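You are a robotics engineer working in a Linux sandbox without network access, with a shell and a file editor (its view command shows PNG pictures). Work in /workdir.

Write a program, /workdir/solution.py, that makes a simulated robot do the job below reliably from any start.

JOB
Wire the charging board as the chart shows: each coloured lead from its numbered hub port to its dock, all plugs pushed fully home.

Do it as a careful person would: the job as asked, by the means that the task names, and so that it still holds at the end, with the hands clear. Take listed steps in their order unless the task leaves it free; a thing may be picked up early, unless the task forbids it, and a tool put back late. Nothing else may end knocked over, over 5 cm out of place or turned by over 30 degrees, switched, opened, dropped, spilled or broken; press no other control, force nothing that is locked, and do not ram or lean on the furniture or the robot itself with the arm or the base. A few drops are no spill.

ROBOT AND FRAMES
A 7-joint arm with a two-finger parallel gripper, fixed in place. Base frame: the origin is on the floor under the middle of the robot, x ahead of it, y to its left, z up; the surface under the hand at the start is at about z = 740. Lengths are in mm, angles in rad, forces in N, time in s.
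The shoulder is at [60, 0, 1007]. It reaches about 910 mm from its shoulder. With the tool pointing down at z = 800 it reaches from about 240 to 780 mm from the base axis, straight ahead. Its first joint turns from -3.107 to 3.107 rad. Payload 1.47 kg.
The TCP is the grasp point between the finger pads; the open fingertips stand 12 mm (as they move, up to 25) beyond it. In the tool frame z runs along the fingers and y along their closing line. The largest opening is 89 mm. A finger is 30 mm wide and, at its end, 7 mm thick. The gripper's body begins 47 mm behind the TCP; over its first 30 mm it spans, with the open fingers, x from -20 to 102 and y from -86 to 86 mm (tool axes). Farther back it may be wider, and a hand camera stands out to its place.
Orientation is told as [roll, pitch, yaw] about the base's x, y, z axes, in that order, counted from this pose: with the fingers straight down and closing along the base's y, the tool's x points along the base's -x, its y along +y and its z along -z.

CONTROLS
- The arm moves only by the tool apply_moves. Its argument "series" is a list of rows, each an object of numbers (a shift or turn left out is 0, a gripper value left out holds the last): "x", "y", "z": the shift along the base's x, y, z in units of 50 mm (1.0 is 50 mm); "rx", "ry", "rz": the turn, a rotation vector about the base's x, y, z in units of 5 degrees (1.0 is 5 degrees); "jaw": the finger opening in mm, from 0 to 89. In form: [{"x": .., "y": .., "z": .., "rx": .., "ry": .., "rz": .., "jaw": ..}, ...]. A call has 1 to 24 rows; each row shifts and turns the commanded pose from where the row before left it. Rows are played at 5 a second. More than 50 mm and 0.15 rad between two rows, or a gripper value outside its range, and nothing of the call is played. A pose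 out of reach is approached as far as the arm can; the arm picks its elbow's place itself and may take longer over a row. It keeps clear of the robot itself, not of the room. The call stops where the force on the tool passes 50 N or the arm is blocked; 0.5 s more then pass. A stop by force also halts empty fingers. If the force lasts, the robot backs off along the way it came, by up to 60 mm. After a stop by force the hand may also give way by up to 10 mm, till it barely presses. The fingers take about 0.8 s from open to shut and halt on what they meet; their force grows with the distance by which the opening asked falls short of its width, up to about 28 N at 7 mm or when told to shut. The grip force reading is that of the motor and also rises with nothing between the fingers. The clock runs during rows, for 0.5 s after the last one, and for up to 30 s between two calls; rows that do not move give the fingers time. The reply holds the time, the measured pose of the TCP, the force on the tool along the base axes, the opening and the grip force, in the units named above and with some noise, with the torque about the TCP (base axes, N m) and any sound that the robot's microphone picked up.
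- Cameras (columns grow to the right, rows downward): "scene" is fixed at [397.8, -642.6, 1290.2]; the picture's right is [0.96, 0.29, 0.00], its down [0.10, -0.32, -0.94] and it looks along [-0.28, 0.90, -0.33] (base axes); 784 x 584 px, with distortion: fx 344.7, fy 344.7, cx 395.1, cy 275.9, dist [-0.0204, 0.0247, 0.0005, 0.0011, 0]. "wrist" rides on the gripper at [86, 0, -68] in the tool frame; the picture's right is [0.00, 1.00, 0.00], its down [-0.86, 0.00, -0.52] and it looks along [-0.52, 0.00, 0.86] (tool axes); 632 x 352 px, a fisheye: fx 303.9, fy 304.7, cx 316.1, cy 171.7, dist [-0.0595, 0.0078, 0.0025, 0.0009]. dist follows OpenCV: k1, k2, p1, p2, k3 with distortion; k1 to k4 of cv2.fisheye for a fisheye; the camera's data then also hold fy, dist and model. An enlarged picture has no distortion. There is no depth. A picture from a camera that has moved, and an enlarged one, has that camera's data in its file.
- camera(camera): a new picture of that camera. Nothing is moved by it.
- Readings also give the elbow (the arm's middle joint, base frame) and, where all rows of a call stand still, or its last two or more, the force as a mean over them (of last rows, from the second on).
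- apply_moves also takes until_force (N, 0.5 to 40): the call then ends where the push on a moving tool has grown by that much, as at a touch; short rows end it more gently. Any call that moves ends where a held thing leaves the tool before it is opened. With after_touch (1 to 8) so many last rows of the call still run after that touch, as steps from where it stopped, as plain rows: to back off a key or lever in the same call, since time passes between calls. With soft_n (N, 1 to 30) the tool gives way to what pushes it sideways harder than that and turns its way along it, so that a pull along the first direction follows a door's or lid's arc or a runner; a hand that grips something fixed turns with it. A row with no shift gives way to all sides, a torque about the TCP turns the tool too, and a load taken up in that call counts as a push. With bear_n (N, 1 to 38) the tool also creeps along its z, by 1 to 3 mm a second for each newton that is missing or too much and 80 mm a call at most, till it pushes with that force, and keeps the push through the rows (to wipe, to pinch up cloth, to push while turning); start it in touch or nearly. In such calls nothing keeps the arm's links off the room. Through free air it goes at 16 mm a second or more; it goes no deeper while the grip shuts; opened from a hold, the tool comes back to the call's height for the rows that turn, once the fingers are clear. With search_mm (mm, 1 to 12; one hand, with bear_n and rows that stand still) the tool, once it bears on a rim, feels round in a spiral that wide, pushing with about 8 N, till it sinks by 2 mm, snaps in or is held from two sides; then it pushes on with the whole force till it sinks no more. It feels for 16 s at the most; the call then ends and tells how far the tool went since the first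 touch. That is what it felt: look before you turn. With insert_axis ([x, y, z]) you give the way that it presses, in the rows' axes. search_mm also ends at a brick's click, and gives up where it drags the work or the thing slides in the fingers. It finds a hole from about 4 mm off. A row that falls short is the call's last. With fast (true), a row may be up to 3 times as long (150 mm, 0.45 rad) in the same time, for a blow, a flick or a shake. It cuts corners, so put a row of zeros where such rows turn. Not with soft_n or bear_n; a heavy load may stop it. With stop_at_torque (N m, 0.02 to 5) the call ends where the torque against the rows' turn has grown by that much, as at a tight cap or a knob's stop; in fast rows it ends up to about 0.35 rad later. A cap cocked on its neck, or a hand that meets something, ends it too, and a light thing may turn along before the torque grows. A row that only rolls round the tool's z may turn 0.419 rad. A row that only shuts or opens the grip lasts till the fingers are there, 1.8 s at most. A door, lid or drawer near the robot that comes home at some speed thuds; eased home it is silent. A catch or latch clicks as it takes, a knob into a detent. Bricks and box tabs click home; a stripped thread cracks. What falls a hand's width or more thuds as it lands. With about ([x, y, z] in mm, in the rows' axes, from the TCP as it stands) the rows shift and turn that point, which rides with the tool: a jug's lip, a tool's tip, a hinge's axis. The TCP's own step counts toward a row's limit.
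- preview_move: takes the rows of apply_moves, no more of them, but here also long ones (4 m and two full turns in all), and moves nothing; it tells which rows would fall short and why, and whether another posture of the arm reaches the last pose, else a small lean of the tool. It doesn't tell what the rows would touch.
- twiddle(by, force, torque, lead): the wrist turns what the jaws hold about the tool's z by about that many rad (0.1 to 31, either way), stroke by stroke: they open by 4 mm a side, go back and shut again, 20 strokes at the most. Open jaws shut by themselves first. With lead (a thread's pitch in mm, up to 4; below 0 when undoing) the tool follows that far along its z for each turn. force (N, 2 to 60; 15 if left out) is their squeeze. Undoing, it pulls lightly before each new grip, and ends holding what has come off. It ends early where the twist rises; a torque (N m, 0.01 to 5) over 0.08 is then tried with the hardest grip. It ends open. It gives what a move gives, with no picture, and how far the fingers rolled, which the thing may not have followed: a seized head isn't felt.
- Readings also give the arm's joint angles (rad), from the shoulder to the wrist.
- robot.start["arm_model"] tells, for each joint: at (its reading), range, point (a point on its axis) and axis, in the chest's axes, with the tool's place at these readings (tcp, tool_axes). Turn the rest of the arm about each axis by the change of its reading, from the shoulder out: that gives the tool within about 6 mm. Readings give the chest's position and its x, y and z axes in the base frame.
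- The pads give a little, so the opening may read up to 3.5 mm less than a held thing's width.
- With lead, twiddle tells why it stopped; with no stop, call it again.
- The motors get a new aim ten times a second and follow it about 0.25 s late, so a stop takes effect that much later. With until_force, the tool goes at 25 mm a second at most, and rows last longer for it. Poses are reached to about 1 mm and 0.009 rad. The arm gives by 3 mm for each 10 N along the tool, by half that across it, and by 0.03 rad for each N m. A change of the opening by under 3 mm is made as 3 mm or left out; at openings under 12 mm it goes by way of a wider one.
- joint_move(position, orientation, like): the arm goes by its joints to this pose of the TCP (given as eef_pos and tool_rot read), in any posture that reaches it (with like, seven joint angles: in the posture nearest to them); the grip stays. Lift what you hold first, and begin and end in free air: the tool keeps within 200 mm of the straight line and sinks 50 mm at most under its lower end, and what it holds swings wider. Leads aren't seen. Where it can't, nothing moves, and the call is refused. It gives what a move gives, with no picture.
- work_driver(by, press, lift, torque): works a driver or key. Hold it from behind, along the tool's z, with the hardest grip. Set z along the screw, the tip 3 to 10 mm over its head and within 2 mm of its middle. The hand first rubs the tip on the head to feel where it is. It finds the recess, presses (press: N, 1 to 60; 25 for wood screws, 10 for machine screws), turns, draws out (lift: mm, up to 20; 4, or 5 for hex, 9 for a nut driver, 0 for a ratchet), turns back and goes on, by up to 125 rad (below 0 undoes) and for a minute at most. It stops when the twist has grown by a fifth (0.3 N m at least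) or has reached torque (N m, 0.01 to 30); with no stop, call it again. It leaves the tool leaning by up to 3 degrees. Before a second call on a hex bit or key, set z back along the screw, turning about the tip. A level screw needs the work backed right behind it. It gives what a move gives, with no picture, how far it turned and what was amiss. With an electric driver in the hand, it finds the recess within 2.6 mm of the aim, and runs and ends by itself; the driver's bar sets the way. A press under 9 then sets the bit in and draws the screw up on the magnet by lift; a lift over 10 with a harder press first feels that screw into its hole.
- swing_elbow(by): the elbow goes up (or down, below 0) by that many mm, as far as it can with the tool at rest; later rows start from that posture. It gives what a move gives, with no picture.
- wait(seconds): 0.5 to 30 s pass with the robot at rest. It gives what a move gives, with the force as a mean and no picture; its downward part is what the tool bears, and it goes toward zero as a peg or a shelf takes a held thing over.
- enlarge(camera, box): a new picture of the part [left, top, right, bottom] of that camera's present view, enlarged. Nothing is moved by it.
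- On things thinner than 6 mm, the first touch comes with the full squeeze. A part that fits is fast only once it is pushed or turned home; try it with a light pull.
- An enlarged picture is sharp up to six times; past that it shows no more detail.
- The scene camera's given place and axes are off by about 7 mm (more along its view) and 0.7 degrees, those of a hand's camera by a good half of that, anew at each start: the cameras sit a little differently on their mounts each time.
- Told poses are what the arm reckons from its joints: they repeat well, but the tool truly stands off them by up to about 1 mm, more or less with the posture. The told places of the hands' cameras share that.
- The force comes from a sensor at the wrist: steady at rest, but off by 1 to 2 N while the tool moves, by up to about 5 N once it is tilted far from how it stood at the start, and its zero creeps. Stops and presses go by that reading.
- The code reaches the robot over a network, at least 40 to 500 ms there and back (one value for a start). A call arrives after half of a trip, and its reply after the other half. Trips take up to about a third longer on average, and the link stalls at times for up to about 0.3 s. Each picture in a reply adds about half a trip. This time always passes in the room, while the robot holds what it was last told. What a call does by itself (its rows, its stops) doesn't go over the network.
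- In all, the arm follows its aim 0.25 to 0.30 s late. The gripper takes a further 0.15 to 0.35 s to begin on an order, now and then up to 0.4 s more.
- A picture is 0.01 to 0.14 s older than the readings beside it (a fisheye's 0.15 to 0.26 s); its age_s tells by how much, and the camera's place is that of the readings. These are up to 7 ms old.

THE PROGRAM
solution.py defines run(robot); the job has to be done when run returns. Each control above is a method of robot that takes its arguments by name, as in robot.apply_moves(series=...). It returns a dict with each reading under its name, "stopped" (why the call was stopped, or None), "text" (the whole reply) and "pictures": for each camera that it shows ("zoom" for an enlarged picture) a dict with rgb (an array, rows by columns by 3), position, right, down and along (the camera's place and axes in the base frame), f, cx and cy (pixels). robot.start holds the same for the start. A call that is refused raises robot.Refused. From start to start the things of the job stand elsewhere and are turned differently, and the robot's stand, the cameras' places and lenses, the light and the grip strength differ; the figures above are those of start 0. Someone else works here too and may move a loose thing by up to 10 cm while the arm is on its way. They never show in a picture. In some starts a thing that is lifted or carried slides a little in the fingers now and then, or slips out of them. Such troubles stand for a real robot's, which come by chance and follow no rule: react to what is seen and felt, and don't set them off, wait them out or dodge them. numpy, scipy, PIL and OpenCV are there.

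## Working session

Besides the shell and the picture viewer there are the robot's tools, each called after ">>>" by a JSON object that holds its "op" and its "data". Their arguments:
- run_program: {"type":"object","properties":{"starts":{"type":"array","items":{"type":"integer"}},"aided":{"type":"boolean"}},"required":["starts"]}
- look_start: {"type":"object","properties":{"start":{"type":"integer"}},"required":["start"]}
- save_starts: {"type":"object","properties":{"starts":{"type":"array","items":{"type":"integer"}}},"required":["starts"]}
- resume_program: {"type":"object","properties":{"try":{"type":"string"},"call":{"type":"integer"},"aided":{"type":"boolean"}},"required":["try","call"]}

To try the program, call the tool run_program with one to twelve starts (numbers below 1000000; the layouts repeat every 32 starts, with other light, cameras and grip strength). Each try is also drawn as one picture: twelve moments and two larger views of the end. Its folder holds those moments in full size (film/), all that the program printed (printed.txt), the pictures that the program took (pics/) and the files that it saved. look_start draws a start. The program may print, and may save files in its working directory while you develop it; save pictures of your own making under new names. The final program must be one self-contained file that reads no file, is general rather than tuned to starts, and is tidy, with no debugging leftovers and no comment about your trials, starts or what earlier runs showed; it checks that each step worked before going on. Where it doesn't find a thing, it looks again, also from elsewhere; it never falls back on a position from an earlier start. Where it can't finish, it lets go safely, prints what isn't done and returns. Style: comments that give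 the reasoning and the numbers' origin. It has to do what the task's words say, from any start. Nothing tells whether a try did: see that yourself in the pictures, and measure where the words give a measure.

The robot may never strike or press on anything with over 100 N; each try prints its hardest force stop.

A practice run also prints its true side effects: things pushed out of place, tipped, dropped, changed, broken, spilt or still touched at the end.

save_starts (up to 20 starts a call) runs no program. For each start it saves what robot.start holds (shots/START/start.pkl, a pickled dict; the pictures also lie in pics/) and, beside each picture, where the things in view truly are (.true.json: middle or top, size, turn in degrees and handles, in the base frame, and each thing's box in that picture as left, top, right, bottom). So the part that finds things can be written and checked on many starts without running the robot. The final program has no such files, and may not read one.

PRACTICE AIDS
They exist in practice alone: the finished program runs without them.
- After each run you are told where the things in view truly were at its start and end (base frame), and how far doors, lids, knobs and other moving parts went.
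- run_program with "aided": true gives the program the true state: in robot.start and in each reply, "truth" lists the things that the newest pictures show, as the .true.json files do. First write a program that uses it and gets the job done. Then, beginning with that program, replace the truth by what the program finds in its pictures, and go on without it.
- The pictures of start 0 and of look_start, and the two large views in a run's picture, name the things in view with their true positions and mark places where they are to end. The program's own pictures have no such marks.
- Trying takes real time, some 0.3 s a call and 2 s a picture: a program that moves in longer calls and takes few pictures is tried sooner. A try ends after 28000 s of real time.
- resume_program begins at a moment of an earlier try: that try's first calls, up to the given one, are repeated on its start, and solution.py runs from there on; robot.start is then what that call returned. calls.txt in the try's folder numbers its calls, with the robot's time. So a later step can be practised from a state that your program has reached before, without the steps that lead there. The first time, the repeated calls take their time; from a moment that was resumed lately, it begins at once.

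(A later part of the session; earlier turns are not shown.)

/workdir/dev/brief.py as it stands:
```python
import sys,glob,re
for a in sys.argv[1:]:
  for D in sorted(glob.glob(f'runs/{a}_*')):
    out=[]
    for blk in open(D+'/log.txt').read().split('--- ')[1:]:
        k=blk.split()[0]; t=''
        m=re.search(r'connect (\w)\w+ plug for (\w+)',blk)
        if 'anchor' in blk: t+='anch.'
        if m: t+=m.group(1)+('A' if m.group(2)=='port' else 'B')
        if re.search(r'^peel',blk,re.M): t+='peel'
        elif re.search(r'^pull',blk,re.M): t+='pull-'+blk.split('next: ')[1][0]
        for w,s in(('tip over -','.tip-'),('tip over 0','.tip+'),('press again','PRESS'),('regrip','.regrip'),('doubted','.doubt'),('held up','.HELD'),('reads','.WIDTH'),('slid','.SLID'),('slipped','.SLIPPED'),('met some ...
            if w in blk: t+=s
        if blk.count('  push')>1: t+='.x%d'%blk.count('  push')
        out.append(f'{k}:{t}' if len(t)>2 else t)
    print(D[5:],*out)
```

View /workdir/runs/029_start114/film.png

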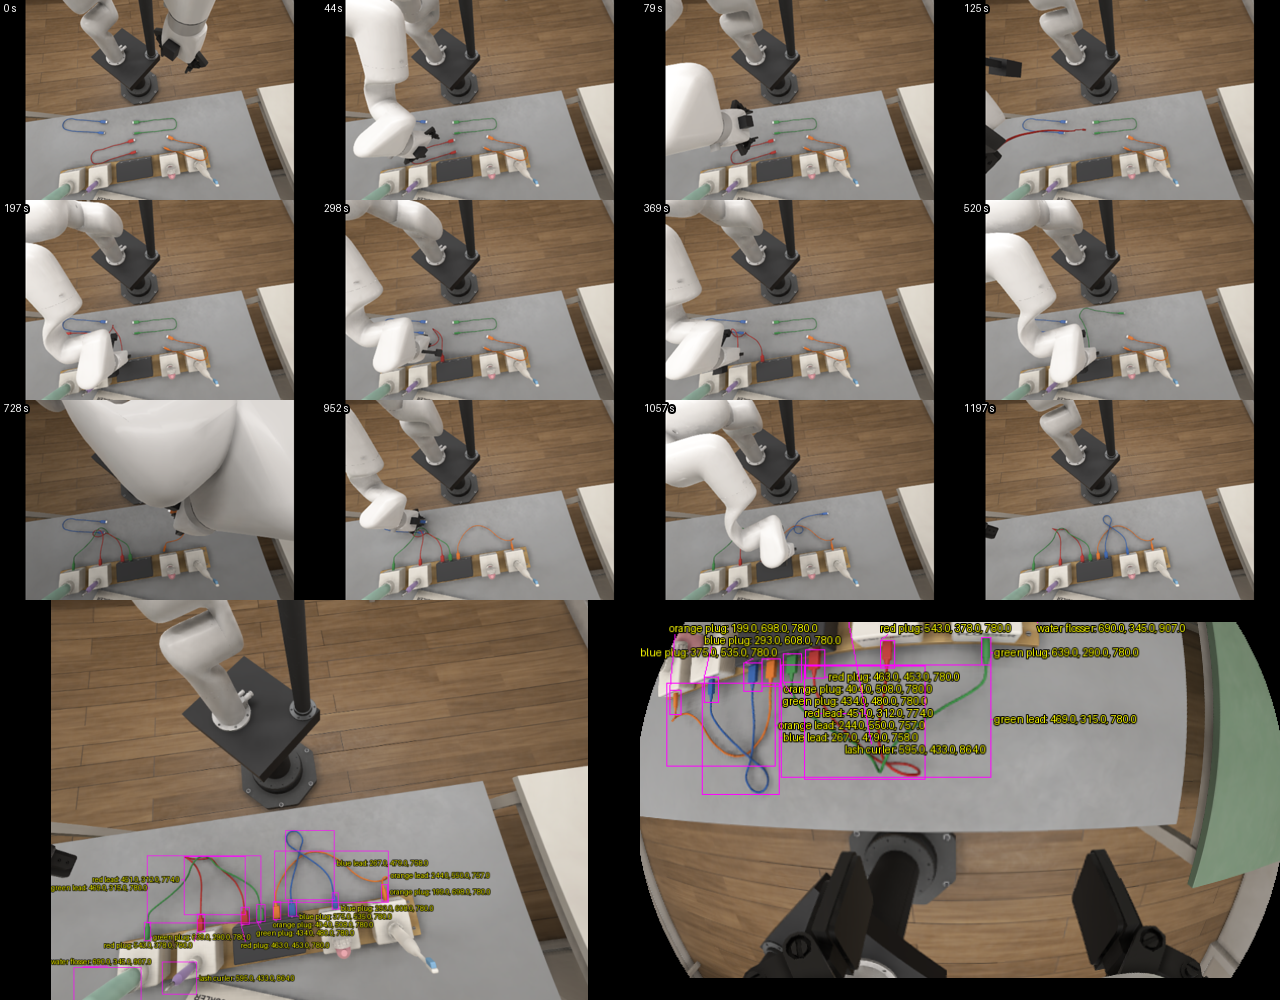

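>>> {"op": "run_program", "data": {"starts": [125,102,117,112,113,115,116,119,120,127,118,121]}}

```text
start 125: the program ran to its end; ended at 1498 s after 602 calls; force stops 0; side effects: none; picture: runs/030_start125/film.png
truly, at the start (base frame, mm): blue lead middle [512.0, 209.0, 743.0]; blue plug middle [386.0, 253.0, 745.0], turned 58.0 degrees; blue plug middle [420.0, 303.0, 746.0], turned 58.0 degrees; orange lead middle [165.0, 523.0, 743.0]; orange plug middle [255.0, 417.0, 745.0], turned -105.0 degrees; orange plug middle [271.0, 475.0, 746.0], turned -105.0 degrees; green lead middle [-5.0, 493.0, 739.0]; green plug middle [123.0, 456.0, 745.0], turned -93.0 degrees; green plug middle [127.0, 515.0, 746.0], turned -93.0 degrees; red lead middle [446.0, 356.0, 743.0]; red plug middle [357.0, 455.0, 745.0], turned 29.0 degrees; red plug middle [410.0, 483.0, 745.0], turned 29.0 degrees; lash curler middle [528.0, 490.0, 864.0], turned -39.0 degrees; face brush middle [262.0, 702.0, 853.0], turned -39.0 degrees
truly, at the end (base frame, mm): blue lead middle [185.0, 529.0, 760.0]; blue plug middle [302.0, 578.0, 780.0], turned -40.0 degrees; blue plug middle [216.0, 646.0, 780.0], turned -38.0 degrees; orange lead middle [169.0, 580.0, 760.0]; orange plug middle [333.0, 552.0, 780.0], turned -39.0 degrees; orange plug middle [116.0, 729.0, 780.0], turned -39.0 degrees; green lead middle [417.0, 386.0, 769.0]; green plug middle [364.0, 527.0, 780.0], turned 141.0 degrees; green plug middle [581.0, 350.0, 780.0], turned -40.0 degrees; red lead middle [365.0, 385.0, 759.0]; red plug middle [395.0, 502.0, 780.0], turned -39.0 degrees; red plug middle [480.0, 432.0, 780.0], turned -39.0 degrees; travel toothbrush middle [163.0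, 787.0, 915.0], turned -39.0 degrees; face brush middle [262.0, 702.0, 853.0], turned -39.0 degrees
the blue plug for the face brush has slid in the fingers
the fingers met something 4 mm above the table
the blue lead is not where it was seen
the lead slipped out of the fingers
the lead slipped out of the fingers
the lead slipped out of the fingers
Done: all plugs are home.

start 102: the program ran to its end; ended at 1143 s after 517 calls; force stops 0; side effects: none; picture: runs/030_start102/film.png
truly, at the start (base frame, mm): blue lead middle [440.0, 139.0, 743.0]; blue plug middle [351.0, 238.0, 745.0], turned 29.0 degrees; blue plug middle [404.0, 266.0, 745.0], turned 29.0 degrees; orange lead middle [272.0, 460.0, 743.0]; orange plug middle [386.0, 391.0, 745.0], turned -108.0 degrees; orange plug middle [405.0, 446.0, 746.0], turned -109.0 degrees; green lead middle [179.0, 466.0, 743.0]; green plug middle [231.0, 342.0, 745.0], turned -145.0 degrees; green plug middle [279.0, 378.0, 746.0], turned -146.0 degrees; red lead middle [618.0, 109.0, 743.0]; red plug middle [546.0, 221.0, 745.0], turned 20.0 degrees; red plug middle [603.0, 240.0, 745.0], turned 20.0 degrees; water flosser middle [765.0, 181.0, 907.0], turned -50.0 degrees; lash curler middle [681.0, 280.0, 864.0], turned -50.0 degrees
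truly, at the end (base frame, mm): blue lead middle [345.0, 440.0, 758.0]; blue plug middle [475.0, 408.0, 780.0], turned -50.0 degrees; blue plug middle [404.0, 491.0, 780.0], turned -50.0 degrees; orange lead middle [356.0, 437.0, 759.0]; orange plug middle [501.0, 378.0, 780.0], turned -51.0 degrees; orange plug middle [321.0, 592.0, 780.0], turned -50.0 degrees; green lead middle [575.0, 188.0, 771.0]; green plug middle [527.0, 347.0, 780.0], turned -49.0 degrees; green plug middle [708.0, 133.0, 780.0], turned 130.0 degrees; red lead middle [505.0, 201.0, 759.0]; red plug middle [553.0, 316.0, 780.0], turned -50.0 degrees; red plug middle [623.0, 231.0, 780.0], turned -50.0 degrees; travel toothbrush middle [378.0, 640.0, 915.0], turned -50.0 degrees; face brush middle [459.0, 538.0, 853.0], turned -50.0 degrees
the green plug for the flosser is no longer seen to be home
Done: all plugs are home.

start 117: the program ran to its end; ended at 1112 s after 513 calls; force stops 0; side effects: none; picture: runs/030_start117/film.png
truly, at the start (base frame, mm): blue lead middle [391.0, 189.0, 743.0]; blue plug middle [264.0, 228.0, 745.0], turned 60.0 degrees; blue plug middle [294.0, 279.0, 745.0], turned 53.0 degrees; orange lead middle [218.0, 559.0, 743.0]; orange plug middle [233.0, 430.0, 745.0], turned -166.0 degrees; orange plug middle [291.0, 445.0, 746.0], turned -166.0 degrees; green lead middle [79.0, 465.0, 743.0]; green plug middle [154.0, 355.0, 745.0], turned -133.0 degrees; green plug middle [195.0, 399.0, 746.0], turned -133.0 degrees; red lead middle [358.0, 253.0, 744.0]; red plug middle [274.0, 355.0, 745.0], turned 30.0 degrees; red plug middle [327.0, 382.0, 745.0], turned 28.0 degrees; face brush middle [316.0, 612.0, 853.0], turned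 -50.0 degrees; lash curler middle [536.0, 353.0, 864.0], turned -50.0 degrees; travel toothbrush middle [235.0, 714.0, 915.0], turned -50.0 degrees
truly, at the end (base frame, mm): blue lead middle [202.0, 505.0, 754.0]; blue plug middle [331.0, 482.0, 780.0], turned -52.0 degrees; blue plug middle [260.0, 565.0, 780.0], turned -50.0 degrees; orange lead middle [210.0, 509.0, 768.0]; orange plug middle [357.0, 451.0, 780.0], turned -51.0 degrees; orange plug middle [178.0, 666.0, 780.0], turned -49.0 degrees; green lead middle [394.0, 253.0, 766.0]; green plug middle [383.0, 420.0, 780.0], turned -49.0 degrees; green plug middle [562.0, 205.0, 779.0], turned -51.0 degrees; red lead middle [365.0, 274.0, 761.0]; red plug middle [408.0, 390.0, 780.0], turned -50.0 degrees; red plug middle [478.0, 304.0, 780.0], turned -50.0 degrees; water flosser middle [619.0, 253.0, 907.0], turned -50.0 degrees; lash curler middle [536.0, 353.0, 864.0], turned -50.0 degrees
Done: all plugs are home.

start 112: the program ran to its end; ended at 1233 s after 477 calls; force stops 0; side effects: none; picture: runs/030_start112/film.png
truly, at the start (base frame, mm): blue lead middle [452.0, 16.0, 742.0]; blue plug middle [390.0, 134.0, 745.0], turned 15.0 degrees; blue plug middle [448.0, 148.0, 745.0], turned 15.0 degrees; orange lead middle [290.0, 509.0, 743.0]; orange plug middle [340.0, 397.0, 745.0], turned -156.0 degrees; orange plug middle [395.0, 422.0, 746.0], turned -156.0 degrees; green lead middle [337.0, 380.0, 743.0]; green plug middle [338.0, 246.0, 745.0], turned -167.0 degrees; green plug middle [396.0, 260.0, 746.0], turned -167.0 degrees; red lead middle [628.0, 165.0, 743.0]; red plug middle [513.0, 217.0, 745.0], turned 64.0 degrees; red plug middle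 [541.0, 271.0, 745.0], turned 64.0 degrees; lash curler middle [645.0, 283.0, 864.0], turned -47.0 degrees; water flosser middle [734.0, 189.0, 907.0], turned -47.0 degrees
truly, at the end (base frame, mm): blue lead middle [315.0, 354.0, 758.0]; blue plug middle [432.0, 399.0, 780.0], turned -47.0 degrees; blue plug middle [356.0, 478.0, 780.0], turned 134.0 degrees; orange lead middle [300.0, 403.0, 757.0]; orange plug middle [460.0, 370.0, 780.0], turned -47.0 degrees; orange plug middle [266.0, 572.0, 779.0], turned -52.0 degrees; green lead middle [537.0, 182.0, 766.0]; green plug middle [487.0, 340.0, 780.0], turned -46.0 degrees; green plug middle [680.0, 137.0, 779.0], turned 133.0 degrees; red lead middle [465.0, 202.0, 759.0]; red plug middle [515.0, 312.0, 780.0], turned -46.0 degrees; red plug middle [590.0, 231.0, 780.0], turned -46.0 degrees; travel toothbrush middle [321.0, 624.0, 915.0], turned -47.0 degrees; face brush middle [408.0, 527.0, 853.0], turned -47.0 degrees
Done: all plugs are home.

start 113: the program ran to its end; ended at 1219 s after 546 calls; force stops 0; side effects: none; picture: runs/030_start113/film.png
truly, at the start (base frame, mm): blue lead middle [402.0, 96.0, 742.0]; blue plug middle [365.0, 224.0, 745.0], turned 3.0 degrees; blue plug middle [425.0, 226.0, 745.0], turned 3.0 degrees; orange lead middle [418.0, 408.0, 743.0]; orange plug middle [455.0, 293.0, 745.0], turned -166.0 degrees; orange plug middle [514.0, 306.0, 746.0], turned -166.0 degrees; green lead middle [127.0, 405.0, 741.0]; green plug middle [241.0, 335.0, 745.0], turned -109.0 degrees; green plug middle [260.0, 390.0, 746.0], turned -109.0 degrees; red lead middle [605.0, 113.0, 743.0]; red plug middle [519.0, 214.0, 745.0], turned 28.0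 degrees; red plug middle [573.0, 241.0, 745.0], turned 28.0 degrees; lash curler middle [673.0, 228.0, 864.0], turned -52.0 degrees; water flosser middle [753.0, 125.0, 907.0], turned -52.0 degrees
truly, at the end (base frame, mm): blue lead middle [337.0, 356.0, 761.0]; blue plug middle [472.0, 363.0, 780.0], turned -53.0 degrees; blue plug middle [403.0, 449.0, 780.0], turned -52.0 degrees; orange lead middle [357.0, 400.0, 765.0]; orange plug middle [497.0, 331.0, 780.0], turned -53.0 degrees; orange plug middle [325.0, 552.0, 780.0], turned -51.0 degrees; green lead middle [524.0, 136.0, 773.0]; green plug middle [521.0, 300.0, 780.0], turned 128.0 degrees; green plug middle [694.0, 80.0, 780.0], turned -53.0 degrees; red lead middle [490.0, 160.0, 759.0]; red plug middle [546.0, 268.0, 780.0], turned -53.0 degrees; red plug middle [613.0, 181.0, 780.0], turned -52.0 degrees; travel toothbrush middle [383.0, 598.0, 915.0], turned -52.0 degrees; face brush middle [460.0, 493.0, 853.0], turned -52.0 degrees
Done: all plugs are home.

start 115: the program ran to its end; ended at 1097 s after 478 calls; force stops 0; side effects: none; picture: runs/030_start115/film.png
truly, at the start (base frame, mm): blue lead middle [652.0, 121.0, 743.0]; blue plug middle [560.0, 217.0, 745.0], turned 31.0 degrees; blue plug middle [613.0, 247.0, 745.0], turned 31.0 degrees; orange lead middle [332.0, 511.0, 743.0]; orange plug middle [444.0, 439.0, 745.0], turned -110.0 degrees; orange plug middle [465.0, 495.0, 746.0], turned -110.0 degrees; green lead middle [218.0, 432.0, 743.0]; green plug middle [323.0, 351.0, 745.0], turned -115.0 degrees; green plug middle [349.0, 405.0, 746.0], turned -115.0 degrees; red lead middle [589.0, 249.0, 743.0]; red plug middle [459.0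, 291.0, 745.0], turned 53.0 degrees; red plug middle [496.0, 338.0, 745.0], turned 53.0 degrees; lash curler middle [689.0, 382.0, 864.0], turned -45.0 degrees
truly, at the end (base frame, mm): blue lead middle [339.0, 505.0, 758.0]; blue plug middle [474.0, 492.0, 780.0], turned -46.0 degrees; blue plug middle [395.0, 569.0, 781.0], turned -45.0 degrees; orange lead middle [348.0, 505.0, 764.0]; orange plug middle [502.0, 464.0, 780.0], turned -46.0 degrees; orange plug middle [305.0, 662.0, 780.0], turned -44.0 degrees; green lead middle [590.0, 280.0, 770.0]; green plug middle [531.0, 435.0, 780.0], turned -44.0 degrees; green plug middle [728.0, 238.0, 780.0], turned 134.0 degrees; red lead middle [522.0, 284.0, 760.0]; red plug middle [559.0, 407.0, 779.0], turned -45.0 degrees; red plug middle [635.0, 328.0, 780.0], turned -45.0 degrees; travel toothbrush middle [357.0, 715.0, 915.0], turned -45.0 degrees; face brush middle [447.0, 620.0, 853.0], turned -45.0 degrees
Done: all plugs are home.

start 116: the program ran to its end; ended at 1149 s after 457 calls; force stops 0; side effects: none; picture: runs/030_start116/film.png
truly, at the start (base frame, mm): blue lead middle [565.0, 201.0, 743.0]; blue plug middle [445.0, 258.0, 745.0], turned 52.0 degrees; blue plug middle [483.0, 305.0, 745.0], turned 52.0 degrees; orange lead middle [190.0, 653.0, 744.0]; orange plug middle [239.0, 547.0, 745.0], turned -163.0 degrees; orange plug middle [296.0, 564.0, 746.0], turned -163.0 degrees; green lead middle [133.0, 586.0, 743.0]; green plug middle [148.0, 453.0, 745.0], turned -161.0 degrees; green plug middle [205.0, 472.0, 746.0], turned -161.0 degrees; red lead middle [402.0, 258.0, 744.0]; red plug middle [296.0, 336.0, 745.0], turned 39.0 degrees;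 red plug middle [343.0, 373.0, 745.0], turned 39.0 degrees
truly, at the end (base frame, mm): blue lead middle [229.0, 482.0, 757.0]; blue plug middle [347.0, 530.0, 780.0], turned -45.0 degrees; blue plug middle [267.0, 606.0, 780.0], turned 136.0 degrees; orange lead middle [228.0, 542.0, 760.0]; orange plug middle [375.0, 502.0, 780.0], turned -45.0 degrees; orange plug middle [175.0, 698.0, 780.0], turned -44.0 degrees; green lead middle [465.0, 318.0, 769.0]; green plug middle [404.0, 474.0, 780.0], turned -43.0 degrees; green plug middle [605.0, 279.0, 780.0], turned 136.0 degrees; red lead middle [404.0, 329.0, 763.0]; red plug middle [433.0, 446.0, 779.0], turned -44.0 degrees; red plug middle [511.0, 368.0, 780.0], turned -44.0 degrees; travel toothbrush middle [227.0, 751.0, 915.0], turned -44.0 degrees; face brush middle [318.0, 658.0, 853.0], turned -44.0 degrees
Done: all plugs are home.

start 119: the program ran to its end; ended at 1269 s after 523 calls; force stops 0; side effects: none; picture: runs/030_start119/film.png
truly, at the start (base frame, mm): blue lead middle [365.0, 178.0, 743.0]; blue plug middle [278.0, 279.0, 745.0], turned 28.0 degrees; blue plug middle [331.0, 306.0, 745.0], turned 28.0 degrees; orange lead middle [157.0, 668.0, 744.0]; orange plug middle [237.0, 576.0, 745.0], turned -126.0 degrees; orange plug middle [273.0, 591.0, 746.0], turned -133.0 degrees; green lead middle [148.0, 547.0, 743.0]; green plug middle [142.0, 412.0, 745.0], turned -170.0 degrees; green plug middle [200.0, 424.0, 746.0], turned -170.0 degrees; red lead middle [419.0, 368.0, 743.0]; red plug middle [298.0, 422.0, 745.0], turned 53.0 degrees; red plug middle [335.0, 469.0, 745.0], turned 53.0 degrees; face brush middle [302.0, 651.0, 853.0],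 turned -44.0 degrees; travel toothbrush middle [210.0, 743.0, 915.0], turned -44.0 degrees
truly, at the end (base frame, mm): blue lead middle [201.0, 530.0, 755.0]; blue plug middle [332.0, 524.0, 780.0], turned -44.0 degrees; blue plug middle [252.0, 598.0, 780.0], turned -43.0 degrees; orange lead middle [208.0, 533.0, 765.0]; orange plug middle [362.0, 496.0, 780.0], turned -44.0 degrees; orange plug middle [159.0, 689.0, 780.0], turned -43.0 degrees; green lead middle [457.0, 292.0, 761.0]; green plug middle [391.0, 468.0, 780.0], turned -43.0 degrees; green plug middle [593.0, 275.0, 780.0], turned -44.0 degrees; red lead middle [380.0, 327.0, 760.0]; red plug middle [419.0, 441.0, 780.0], turned -44.0 degrees; red plug middle [498.0, 364.0, 780.0], turned -44.0 degrees; travel toothbrush middle [210.0, 743.0, 915.0], turned -44.0 degrees; face brush middle [302.0, 651.0, 853.0], turned -44.0 degrees
Done: all plugs are home.

start 120: the program ran to its end; ended at 1282 s after 575 calls; force stops 0; side effects: none; picture: runs/030_start120/film.png
truly, at the start (base frame, mm): blue lead middle [428.0, 186.0, 743.0]; blue plug middle [298.0, 215.0, 745.0], turned 65.0 degrees; blue plug middle [325.0, 269.0, 745.0], turned 65.0 degrees; orange lead middle [105.0, 539.0, 743.0]; orange plug middle [212.0, 460.0, 745.0], turned -113.0 degrees; orange plug middle [236.0, 515.0, 746.0], turned -113.0 degrees; green lead middle [79.0, 315.0, 738.0]; green plug middle [208.0, 281.0, 745.0], turned -92.0 degrees; green plug middle [210.0, 340.0, 746.0], turned -92.0 degrees; red lead middle [399.0, 244.0, 744.0]; red plug middle [293.0, 334.0, 745.0], turned 16.0 degrees; red plug middle [351.0, 349.0, 745.0], turned 16.0 degrees; face brush middle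 [225.0, 628.0, 853.0], turned -39.0 degrees; lash curler middle [491.0, 416.0, 864.0], turned -39.0 degrees; travel toothbrush middle [126.0, 713.0, 915.0], turned -39.0 degrees; water flosser middle [591.0, 334.0, 907.0], turned -39.0 degrees
truly, at the end (base frame, mm): blue lead middle [130.0, 512.0, 758.0]; blue plug middle [265.0, 504.0, 780.0], turned -40.0 degrees; blue plug middle [179.0, 572.0, 780.0], turned -39.0 degrees; orange lead middle [140.0, 507.0, 766.0]; orange plug middle [296.0, 478.0, 780.0], turned -40.0 degrees; orange plug middle [79.0, 655.0, 780.0], turned -39.0 degrees; green lead middle [431.0, 318.0, 765.0]; green plug middle [327.0, 453.0, 780.0], turned -39.0 degrees; green plug middle [544.0, 276.0, 780.0], turned -39.0 degrees; red lead middle [354.0, 299.0, 759.0]; red plug middle [358.0, 427.0, 780.0], turned -38.0 degrees; red plug middle [443.0, 357.0, 780.0], turned -40.0 degrees; travel toothbrush middle [126.0, 713.0, 915.0], turned -39.0 degrees; face brush middle [225.0, 628.0, 853.0], turned -39.0 degrees
the fingers met something 3 mm above the table
the blue plug for port 1 has slid in the fingers
the fingers met something 5 mm above the table
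Done: all plugs are home.

start 127: the program ran to its end; ended at 1152 s after 478 calls; force stops 0; side effects: none; picture: runs/030_start127/film.png
truly, at the start (base frame, mm): blue lead middle [449.0, 191.0, 743.0]; blue plug middle [336.0, 261.0, 745.0], turned 45.0 degrees; blue plug middle [379.0, 303.0, 745.0], turned 45.0 degrees; orange lead middle [157.0, 655.0, 743.0]; orange plug middle [193.0, 534.0, 745.0], turned -161.0 degrees; orange plug middle [249.0, 553.0, 746.0], turned -161.0 degrees; green lead middle [121.0, 532.0, 743.0]; green plug middle [197.0, 436.0, 745.0], turned -145.0 degrees; green plug middle [246.0, 471.0, 746.0], turned -145.0 degrees; red lead middle [411.0, 307.0, 743.0]; red plug middle [296.0, 381.0, 745.0], turned 15.0 degrees; red plug middle [354.0, 395.0, 745.0], turned 15.0 degrees; face brush middle [269.0, 695.0, 853.0], turned -41.0 degrees; travel toothbrush middle [173.0, 783.0, 915.0], turned -41.0 degrees
truly, at the end (base frame, mm): blue lead middle [198.0, 511.0, 756.0]; blue plug middle [305.0, 569.0, 780.0], turned -41.0 degrees; blue plug middle [222.0, 641.0, 780.0], turned 139.0 degrees; orange lead middle [183.0, 578.0, 762.0]; orange plug middle [335.0, 543.0, 780.0], turned -41.0 degrees; orange plug middle [125.0, 727.0, 780.0], turned -41.0 degrees; green lead middle [413.0, 349.0, 766.0]; green plug middle [366.0, 516.0, 780.0], turned -40.0 degrees; green plug middle [577.0, 333.0, 780.0], turned -41.0 degrees; red lead middle [392.0, 360.0, 763.0]; red plug middle [396.0, 490.0, 780.0], turned -41.0 degrees; red plug middle [478.0, 417.0, 780.0], turned -41.0 degrees; water flosser middle [626.0, 389.0, 907.0], turned -41.0 degrees; lash curler middle [528.0, 474.0, 864.0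], turned -41.0 degrees
Done: all plugs are home.

start 118: the program ran to its end; ended at 1721 s after 781 calls; force stops 0; side effects: none; picture: runs/030_start118/film.png
truly, at the start (base frame, mm): blue lead middle [607.0, 85.0, 744.0]; blue plug middle [510.0, 175.0, 745.0], turned 34.0 degrees; blue plug middle [560.0, 208.0, 745.0], turned 34.0 degrees; orange lead middle [333.0, 523.0, 743.0]; orange plug middle [417.0, 420.0, 745.0], turned -128.0 degrees; orange plug middle [454.0, 467.0, 746.0], turned -128.0 degrees; green lead middle [195.0, 541.0, 743.0]; green plug middle [208.0, 408.0, 745.0], turned -162.0 degrees; green plug middle [265.0, 426.0, 746.0], turned -162.0 degrees; red lead middle [605.0, 188.0, 767.0]; red plug middle [533.0, 278.0, 745.0], turned 26.0 degrees; red plug middle [588.0, 303.0, 745.0], turned 26.0 degrees; water flosser middle [721.0, 260.0, 907.0], turned -50.0 degrees; lash curler middle [637.0, 359.0, 864.0], turned -50.0 degrees
truly, at the end (base frame, mm): blue lead middle [340.0, 438.0, 761.0]; blue plug middle [430.0, 486.0, 780.0], turned -50.0 degrees; blue plug middle [358.0, 569.0, 780.0], turned -49.0 degrees; orange lead middle [296.0, 494.0, 758.0]; orange plug middle [457.0, 455.0, 780.0], turned -50.0 degrees; orange plug middle [275.0, 668.0, 780.0], turned 131.0 degrees; green lead middle [567.0, 271.0, 766.0]; green plug middle [483.0, 425.0, 780.0], turned -49.0 degrees; green plug middle [665.0, 212.0, 780.0], turned -50.0 degrees; red lead middle [450.0, 291.0, 770.0]; red plug middle [508.0, 394.0, 780.0], turned -50.0 degrees; red plug middle [579.0, 310.0, 779.0], turned 130.0 degrees; travel toothbrush middle [331.0, 717.0, 915.0], turned -50.0 degrees; face brush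 middle [413.0, 616.0, 853.0], turned -50.0 degrees
the red plug for the lash curler has slid in the fingers
the grip on the red plug reads 9.9 mm
Done: all plugs are home.

start 121: the program ran to its end; ended at 1619 s after 608 calls; force stops 0; side effects: none; picture: runs/030_start121/film.png
truly, at the start (base frame, mm): blue lead middle [514.0, 5.0, 743.0]; blue plug middle [412.0, 91.0, 745.0], turned 37.0 degrees; blue plug middle [461.0, 126.0, 745.0], turned 37.0 degrees; orange lead middle [264.0, 388.0, 743.0]; orange plug middle [391.0, 367.0, 745.0], turned -87.0 degrees; orange plug middle [396.0, 395.0, 746.0], turned -97.0 degrees; green lead middle [247.0, 329.0, 743.0]; green plug middle [324.0, 218.0, 745.0], turned -132.0 degrees; green plug middle [361.0, 263.0, 746.0], turned -134.0 degrees; red lead middle [594.0, 183.0, 743.0]; red plug middle [475.0, 244.0, 745.0], turned 50.0 degrees; red plug middle [515.0, 289.0, 745.0], turned 50.0 degrees; lash curler middle [607.0, 305.0, 864.0], turned -42.0 degrees; water flosser middle [703.0, 218.0, 907.0], turned -42.0 degrees; face brush middle [354.0, 532.0, 853.0], turned -42.0 degrees
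truly, at the end (base frame, mm): blue lead middle [254.0, 409.0, 760.0]; blue plug middle [386.0, 406.0, 780.0], turned -44.0 degrees; blue plug middle [305.0, 479.0, 780.0], turned 137.0 degrees; orange lead middle [246.0, 400.0, 757.0]; orange plug middle [416.0, 379.0, 780.0], turned -43.0 degrees; orange plug middle [210.0, 568.0, 780.0], turned 139.0 degrees; green lead middle [493.0, 184.0, 770.0]; green plug middle [446.0, 351.0, 780.0], turned -41.0 degrees; green plug middle [653.0, 163.0, 780.0], turned -43.0 degrees; red lead middle [459.0, 202.0, 762.0]; red plug middle [475.0, 324.0, 780.0], turned -42.0 degrees; red plug middle [556.0, 249.0, 780.0], turned -42.0 degrees; water flosser middle [703.0, 218.0, 907.0], turned -42.0 degrees; lash curler middle [607.0, 305.0, 864.0], turned -42.0 degrees
the blue plug for port 1 has slid in the fingers
the grip on the blue plug reads 10.1 mm
Done: all plugs are home.
```

```bash
cd /workdir; cp -r dev/src dev/src_030; python3 dev/brief.py 030; ls runs/030_start125 | head -30
```

```text
030_start102 1:peel rA rB oA oB gA gB bA 9:bB.doubt 10:PRESS 
030_start112 1:pull-o oA oB bA bB rA rB gA gB 
030_start113 1:pull-o oA oB bA 5:bB.tip- 6:pull-r rA rB bB 10:pull-g gB gA 
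030_start115 rA rB oA oB bA 6:pull-b bB gA gB 
030_start116 rA rB oA oB bA bB gA gB 
030_start117 1:peel rA 3:rB.tip- rB gA gB oA oB bA bB 
030_start118 1:anch.bA 2:pull-r 3:rB.regrip.WIDTH 4:bB.tip- bB rB 7:pull-r 8:rA.tip- 9:rA.tip+ 10:rA.tip- 11:rA.tip+ 12:rA.tip+ 13:rA.tip- 14:pull-o 15:pull-o oA oB gA gB 20:rA.tip- rA 
030_start119 rA 2:rB.tip- rB 4:pull-o 5:pull-o oA oB bA bB gA gB 
030_start120 rA 2:pull-r.MET 3:pull-r rB oA oB 7:bA.regrip.MET 8:bA.tip- 9:bA.tip+ bA bB gA gB 
030_start121 1:peel rA 3:rB.tip- rB gA oA oB 8:pull-g 9:pull-g gB 11:bA.regrip.WIDTH 12:bA.tip- bA bB 
030_start125 oA oB bA 4:bB.regrip.MET 5:pull-b.MOVED 6:pull-b bB 8:rA.SLIPPED 9:rA.SLIPPED rA rB 12:pull-g 13:gB.SLIPPED gB gA 
030_start127 rA 2:pull-r rB gA gB oA oB bA bB 
01h0.pkl
01home.pk
01s0.pkl
01v0.pkl
01v1.pkl
01v2.pkl
02h0.pkl
02home.pk
02s0.pkl
02v0.pkl
02v1.pkl
02v2.pkl
03h0.pkl
03home.pk
03s0.pkl
03v0.pkl
03v1.pkl
03v2.pkl
04h0.pkl
04home.pk
04s0.pkl
04v0.pkl
04v1.pkl
04v2.pkl
05h0.pkl
05home.pk
05v0.pkl
05v1.pkl
05v2.pkl
06h0.pkl
```

```bash
cd /workdir; grep -n -B14 -A22 "doubted" runs/030_start102/log.txt | cut -c1-260 | head -90; echo; for s in 125 102 117 112 113 115 116 119 120 127 118 121; do grep '^--- ' runs/030_start$s/log.txt | tail -1; done
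```

```text
86-  sight 1.00 [ 29.6  -0.1 -27.5] [-0.2 -0.1  0.8] 0.6 [ 0.2 -0.   0.4] 16.8 [ 0.8  0.4  0.   2.  -0.   0.5 -3. ]
87-  face [0.9 1.8 6.7] -4.0
88-  push [-0.7 -1.6 -0.1] -1.6/-0 -0.9/-0 0.6/3 1.1/5 1.9/7 2.2/11 3.2/12 3.8/14 6.6/12 8.7/13* 8.7/17* end [-0.6  8.6  0.4] [-0.6 -0.9 -1.1]
89-@ 979.1
90---- 9 t=996 edge -280.0 next: blue; seated 0.94/-0.7/1 0.98/-0.6/-1 0.94/-0.8/0 0.97/-0.5/1 0.92/-1.9/-0 0.83/-0.5/-0 0.77/-1.3/2 
91-    bB:-264,-254,161(0.93)
92-connect blue plug for the face brush
93-  hover USB-C 0.96 [-264.9 -253.9  744.4] [-0.3  0.5 -0.3] [-1.  0.]
94-  touch 0.1 [0.1 0.  0. ] 0.14
95-  grip 12.9 27.8
96-  sight 1.00 [ 26.1   0.1 -27.3] [-0.4  0.1  0.7] 0.6 [-0.   0.   0.4] 13.3 [ 0.9  0.5  0.1  1.9 -0.1  0.6 -2.8]
97-  face [0.2 0.6 7.5] -3.9
98-  push [ 0.3 -1.2 -0.4] -1.2/-0 -0.7/1 0.6/3 1.1/6 1.7/9 2.4/11 3.4/12 6.4/10* 6.4/16* end [-0.   6.5 -0.4] [-0.8 -0.2  0.6]
99-@ 1067.8
100:doubted green plug for the flosser
101:doubted green plug for the flosser
102---- 10 t=1096 edge -280.0 next: green; seated 0.95/-0.4/0 0.87/-0.8/-1 0.95/-0.9/-1 0.94/-0.8/1 0.95/-0.7/0 0.91/-2.0/-1 0.85/-0.6/-0 0.77/-1.6/1 
103-    gB:?
104-press again green plug for the flosser [299.8  -2.  779.8]
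105-  push [ 0.1  8.  -0.3] 8.0/0 8.0/3 8.1/7 8.0/11 8.0/14 8.0/17 8.4/19 8.4/22 9.8/23 11.1/24 12.6/25 14.2/25 end [-0.  14.2  0. ] [ 2.7  0.2 -1.9]
106-@ 1126.4
107---- 11 t=1143 edge -280.0 next: None; seated 0.95/-0.6/0 0.88/-0.5/-1 0.95/-0.7/-1 0.96/-0.4/1 0.92/-0.8/1 0.87/-1.4/-1 0.81/-0.6/-0 0.72/-1.0/2 
108-    

--- 16 t=1497 edge -277.0 next: None; seated 0.91/+1.0/0 0.83/+1.3/-0 0.95/+1.0/-0 0.95/+1.1/1 0.90/+1.1/-0 0.96/+0.0/-1 0.82/+1.2/-1 0.82/+1.0/1 
--- 11 t=1143 edge -280.0 next: None; seated 0.95/-0.6/0 0.88/-0.5/-1 0.95/-0.7/-1 0.96/-0.4/1 0.92/-0.8/1 0.87/-1.4/-1 0.81/-0.6/-0 0.72/-1.0/2 
--- 11 t=1112 edge -278.0 next: None; seated 0.93/+0.9/-1 0.84/+0.5/-1 0.98/+1.0/-1 0.88/+0.4/1 0.93/+0.8/1 0.88/-0.5/-0 0.83/+0.9/-1 0.76/+0.1/1 
--- 10 t=1232 edge -278.0 next: None; seated 0.96/+1.2/1 0.74/+0.7/-2 0.97/+1.1/-1 0.96/-0.5/1 0.96/+1.1/1 0.92/+0.2/-1 0.85/+1.0/-0 0.84/+1.1/1 
--- 13 t=1219 edge -279.0 next: None; seated 0.94/+0.4/-0 0.89/-0.3/-1 0.95/+0.1/-1 0.95/-0.1/1 0.96/+0.3/0 0.94/+0.3/-0 0.84/+0.3/-1 0.78/+0.4/1 
--- 10 t=1097 edge -277.0 next: None; seated 0.93/+1.0/-0 0.77/+0.8/-1 0.96/+1.2/-1 0.94/+0.9/1 0.91/+1.1/1 0.88/+0.7/-1 0.85/+1.3/-0 0.82/+0.5/1 
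--- 9 t=1148 edge -277.0 next: None; seated 0.95/+1.5/1 0.88/+1.1/-0 0.95/+1.5/-0 0.96/+1.2/1 0.94/+1.6/0 0.89/+1.5/1 0.82/+1.1/-0 0.80/+1.7/1 
--- 12 t=1269 edge -278.0 next: None; seated 0.93/+0.9/0 0.82/+0.5/-1 0.97/+0.9/-0 0.96/+0.5/1 0.96/+0.9/1 0.91/+0.1/-1 0.82/+0.6/-1 0.81/+0.6/-0 
--- 14 t=1281 edge -277.0 next: None; seated 0.94/+1.2/-0 0.89/+1.0/-1 0.95/+1.1/-1 0.96/+1.0/1 0.94/+1.1/0 0.85/+0.3/-0 0.83/+1.2/-0 0.50/+0.8/2 
--- 10 t=1151 edge -278.0 next: None; seated 0.94/+1.0/1 0.86/+0.5/-1 0.96/+0.8/-0 0.95/+0.8/0 0.89/+0.6/0 0.85/+0.3/1 0.84/+0.9/-1 0.77/+1.2/1 
--- 22 t=1720 edge -278.0 next: None; seated 0.92/+1.7/1 0.87/+1.2/-1 0.97/+1.6/-1 0.97/+0.9/1 0.93/+1.5/1 0.93/+1.3/-0 0.83/+1.4/-0 0.63/+1.1/2 
--- 15 t=1618 edge -278.0 next: None; seated 0.92/+0.6/-1 0.88/+0.9/-2 0.95/+0.5/-0 0.94/+0.7/1 0.91/+0.6/2 0.94/+0.2/-0 0.82/+0.8/-1 0.78/+0.4/2 
```

```bash
cd /workdir; cut -c1-240 runs/030_start112/log.txt | sed -n 1,60p; grep '^--- ' runs/030_start112/log.txt
```

```text
cwd /workdir/runs/030_start112 3
mount [ 6.   0.4 -9.5] [0.8 0.2 0.1] [483.6 365.    0. ] 43.46586741067118
chart from [  -0.   -50.6 1170.9] [ 0.4 -0.2  0.2  1.8  0.3  1.2  2.6]
  column (1, 2, 3, 4) 0.32 [0.93, 0.94, 0.81, 0.8]
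  column ('face brush', 'toothbrush', 'flosser', 'lash curler') 0.63 [0.85, 0.8, 0.88, 0.83]
@ 56.2
--- 1 t=74 edge -277.0 next: orange; seated 
    bA:104,-228,61(0.89) bB:132,-174,62(0.92) oA:-124,-81,-109(0.92) oB:-102,-25,-110(0.94) gA:-15,-187,-120(0.88) gB:15,-135,-120(0.92) rA:128,-79,110(0.92) rB:105,-23,108(0.97)
pull [-148.6  -72.6  740. ] -106 27 [-230. -150.  740.]
  between 1.0 0.0
  touch -0.3 [ 0.5  0.3 -0.3] 0.00
  grip 12.9 28.4
@ 116.3
--- 2 t=133 edge -278.0 next: orange; seated 
    bA:104,-228,61(0.86) bB:132,-175,62(0.92) oA:-205,-164,-137(0.95) oB:-103,-25,-104(0.94) gA:-16,-187,-120(0.91) gB:15,-135,-121(0.92) rA:128,-79,110(0.90) rB:105,-23,109(0.97)
connect orange plug for port 2
  hover USB-A 0.96 [-203.8 -164.6  744.6] [ 0.2 -1.7  0.2] [-1.4  0. ]
  touch -0.3 [ 0.1  0.1 -0.4] 0.14
  grip 16.8 28.2
  landing [-300. -130.  740.] room 75 chord 294
  sight 1.00 [ 30.8   0.7 -26.2] [1.  0.7 2.2] 5.9 [-0.2  0.   0.4] 17.2 [-1.3 -0.7  2.   2.1  0.9  0.7  2.5]
  face [0.7 1.  7.4] -3.0
  push [-0.4 -1.4  0.7] -1.4/-0 -0.3/-0 0.4/1 1.4/3 2.3/6 3.5/9 4.1/11 5.9/11 6.9/13 8.9/13* 8.9/18* end [-0.2  9.   0.6] [ 0.4 -0.5 -0. ]
@ 277.3
--- 3 t=296 edge -278.0 next: orange; seated 0.95/+0.9/-0 
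    bA:104,-228,61(0.84) bB:132,-175,62(0.92) oB:-277,-145,95(0.96) gA:? gB:15,-135,-120(0.75) rA:126,-79,110(0.92) rB:105,-23,109(0.97)
connect orange plug for the toothbrush
  hover barrel 0.94 [-277.  -145.7  745.2] [-0.  -0.3 -0.5] [-0.  -1.7]
  touch 0.2 [ 0.  -0.6  0.2] 0.14
  grip 11.6 28.1
  sight 1.00 [ 30.7   0.6 -27.4] [-0.2  0.6  0.3] -0.7 [-0.1 -0.  -0.1] 11.6 [ 1.2  0.5  0.   1.9 -0.2  0.6 -2.5]
  face [0.5 1.5 7.4] -4.5
  push [ 0.2 -1.3  0.1] -1.3/-0 0.1/-0 0.8/1 1.1/3 1.6/5 2.5/7 3.8/9 4.3/12 4.7/15 5.2/17 5.8/19 8.6/16* end [ 0.   8.7 -0.1] [-0.8 -1.  -0.2]
@ 391.8
--- 4 t=411 edge -277.0 next: blue; seated 0.95/+1.3/-1 0.97/-0.4/0 
    bA:104,-228,61(0.87) bB:132,-175,62(0.93) gA:-16,-187,-116(0.92) gB:15,-135,-120(0.93) rA:126,-79,109(0.93) rB:107,-23,111(0.96)
connect blue plug for port 1
  hover USB-A 0.96 [ 102.2 -226.8  744.3] [-0.3  1.7  0. ] [-0.5 -0.2]
  touch -0.1 [ 0.5 -0.9 -0.2] 0.14
  grip 16.8 27.9
  landing [-270. -190.  740.] room 87 chord 258
  sight 1.00 [ 29.9   0.3 -26.2] [0.3 0.3 2.1] 6.4 [0.1 0.  0.1] 16.8 [ 0.9  0.3 -0.   2.2 -0.   0.5 -3.1]
  face [1.  0.7 7.3] -3.8
  push [ 0.2 -0.7 -0.2] -0.7/-0 0.2/1 0.9/2 1.9/3 2.5/5 3.4/7 3.9/9 6.5/9 8.3/9* 8.8/13* 9.1/15* 9.1/21* end [ 0.4  8.9 -0.1] [ 0.1  2.6 -1.6]
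@ 564.0
--- 5 t=584 edge -278.0 next: blue; seated 0.96/+0.6/0 0.95/+1.1/-0 0.96/-0.5/1 
    bB:-258,-221,93(0.97) gA:-15,-187,-116(0.92) gB:15,-135,-119(0.89) rA:126,-79,109(0.91) rB:105,-23,109(0.96)
connect blue plug for the face brush
  hover USB-C 0.96 [-257.9 -221.1  744.2] [-0.5 -0.2 -0.8] [-0.7 -0. ]
  touch -0.0 [ 0.3 -0.4 -0.1] 0.14
  grip 12.9 27.8
  sight 1.00 [ 26.8   0.4 -26.6] [0.5 0.4 1.3] 3.2 [ 0.  -0.   0.1] 13.2 [ 1.   0.4  0.   2.1 -0.1  0.5 -2.8]
  face [0.7 0.7 7.2] -2.5
  push [ 0.5 -1.2 -0.4] -1.2/-0 -0.8/1 0.4/4 0.8/6 1.4/9 1.9/11 3.2/12 3.3/15 6.2/15* 6.2/18* end [-0.3  6.3 -0.3] [-1.3 -2.  -1.9]
@ 674.8
--- 6 t=695 edge -278.0 next: red; seated 0.94/+0.9/1 0.87/+0.6/-1 0.97/+0.9/-1 0.96/-0.3/0 
    gA:-16,-187,-117(0.95) gB:15,-135,-120(0.93) rA:128,-79,110(0.90) rB:105,-23,109(0.97)
connect red plug for port 4
  hover USB-A 0.96 [126.9 -80.6 744.4] [-1.8 -0.2  0.3] [-1.2 -0.4]
  touch -0.1 [ 0.5  0.4 -0.2] 0.14
--- 1 t=74 edge -277.0 next: orange; seated 
--- 2 t=133 edge -278.0 next: orange; seated 
--- 3 t=296 edge -278.0 next: orange; seated 0.95/+0.9/-0 
--- 4 t=411 edge -277.0 next: blue; seated 0.95/+1.3/-1 0.97/-0.4/0 
--- 5 t=584 edge -278.0 next: blue; seated 0.96/+0.6/0 0.95/+1.1/-0 0.96/-0.5/1 
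--- 6 t=695 edge -278.0 next: red; seated 0.94/+0.9/1 0.87/+0.6/-1 0.97/+0.9/-1 0.96/-0.3/0 
--- 7 t=852 edge -277.0 next: red; seated 0.95/+1.4/0 0.83/+0.3/-1 0.95/+1.3/-0 0.97/-0.3/0 0.84/+0.7/-1 
--- 8 t=962 edge -278.0 next: green; seated 0.95/+1.3/0 0.86/+0.5/-1 0.96/+1.0/-0 0.95/-0.5/-0 0.84/+1.1/-0 0.83/+1.1/0 
--- 9 t=1126 edge -277.0 next: green; seated 0.93/+1.4/0 0.77/+0.4/-2 0.96/+1.3/-1 0.95/-0.2/-0 0.93/+1.3/0 0.84/+1.1/-1 0.83/+1.0/0 
--- 10 t=1232 edge -278.0 next: None; seated 0.96/+1.2/1 0.74/+0.7/-2 0.97/+1.1/-1 0.96/-0.5/1 0.96/+1.1/1 0.92/+0.2/-1 0.85/+1.0/-0 0.84/+1.1/1 
```

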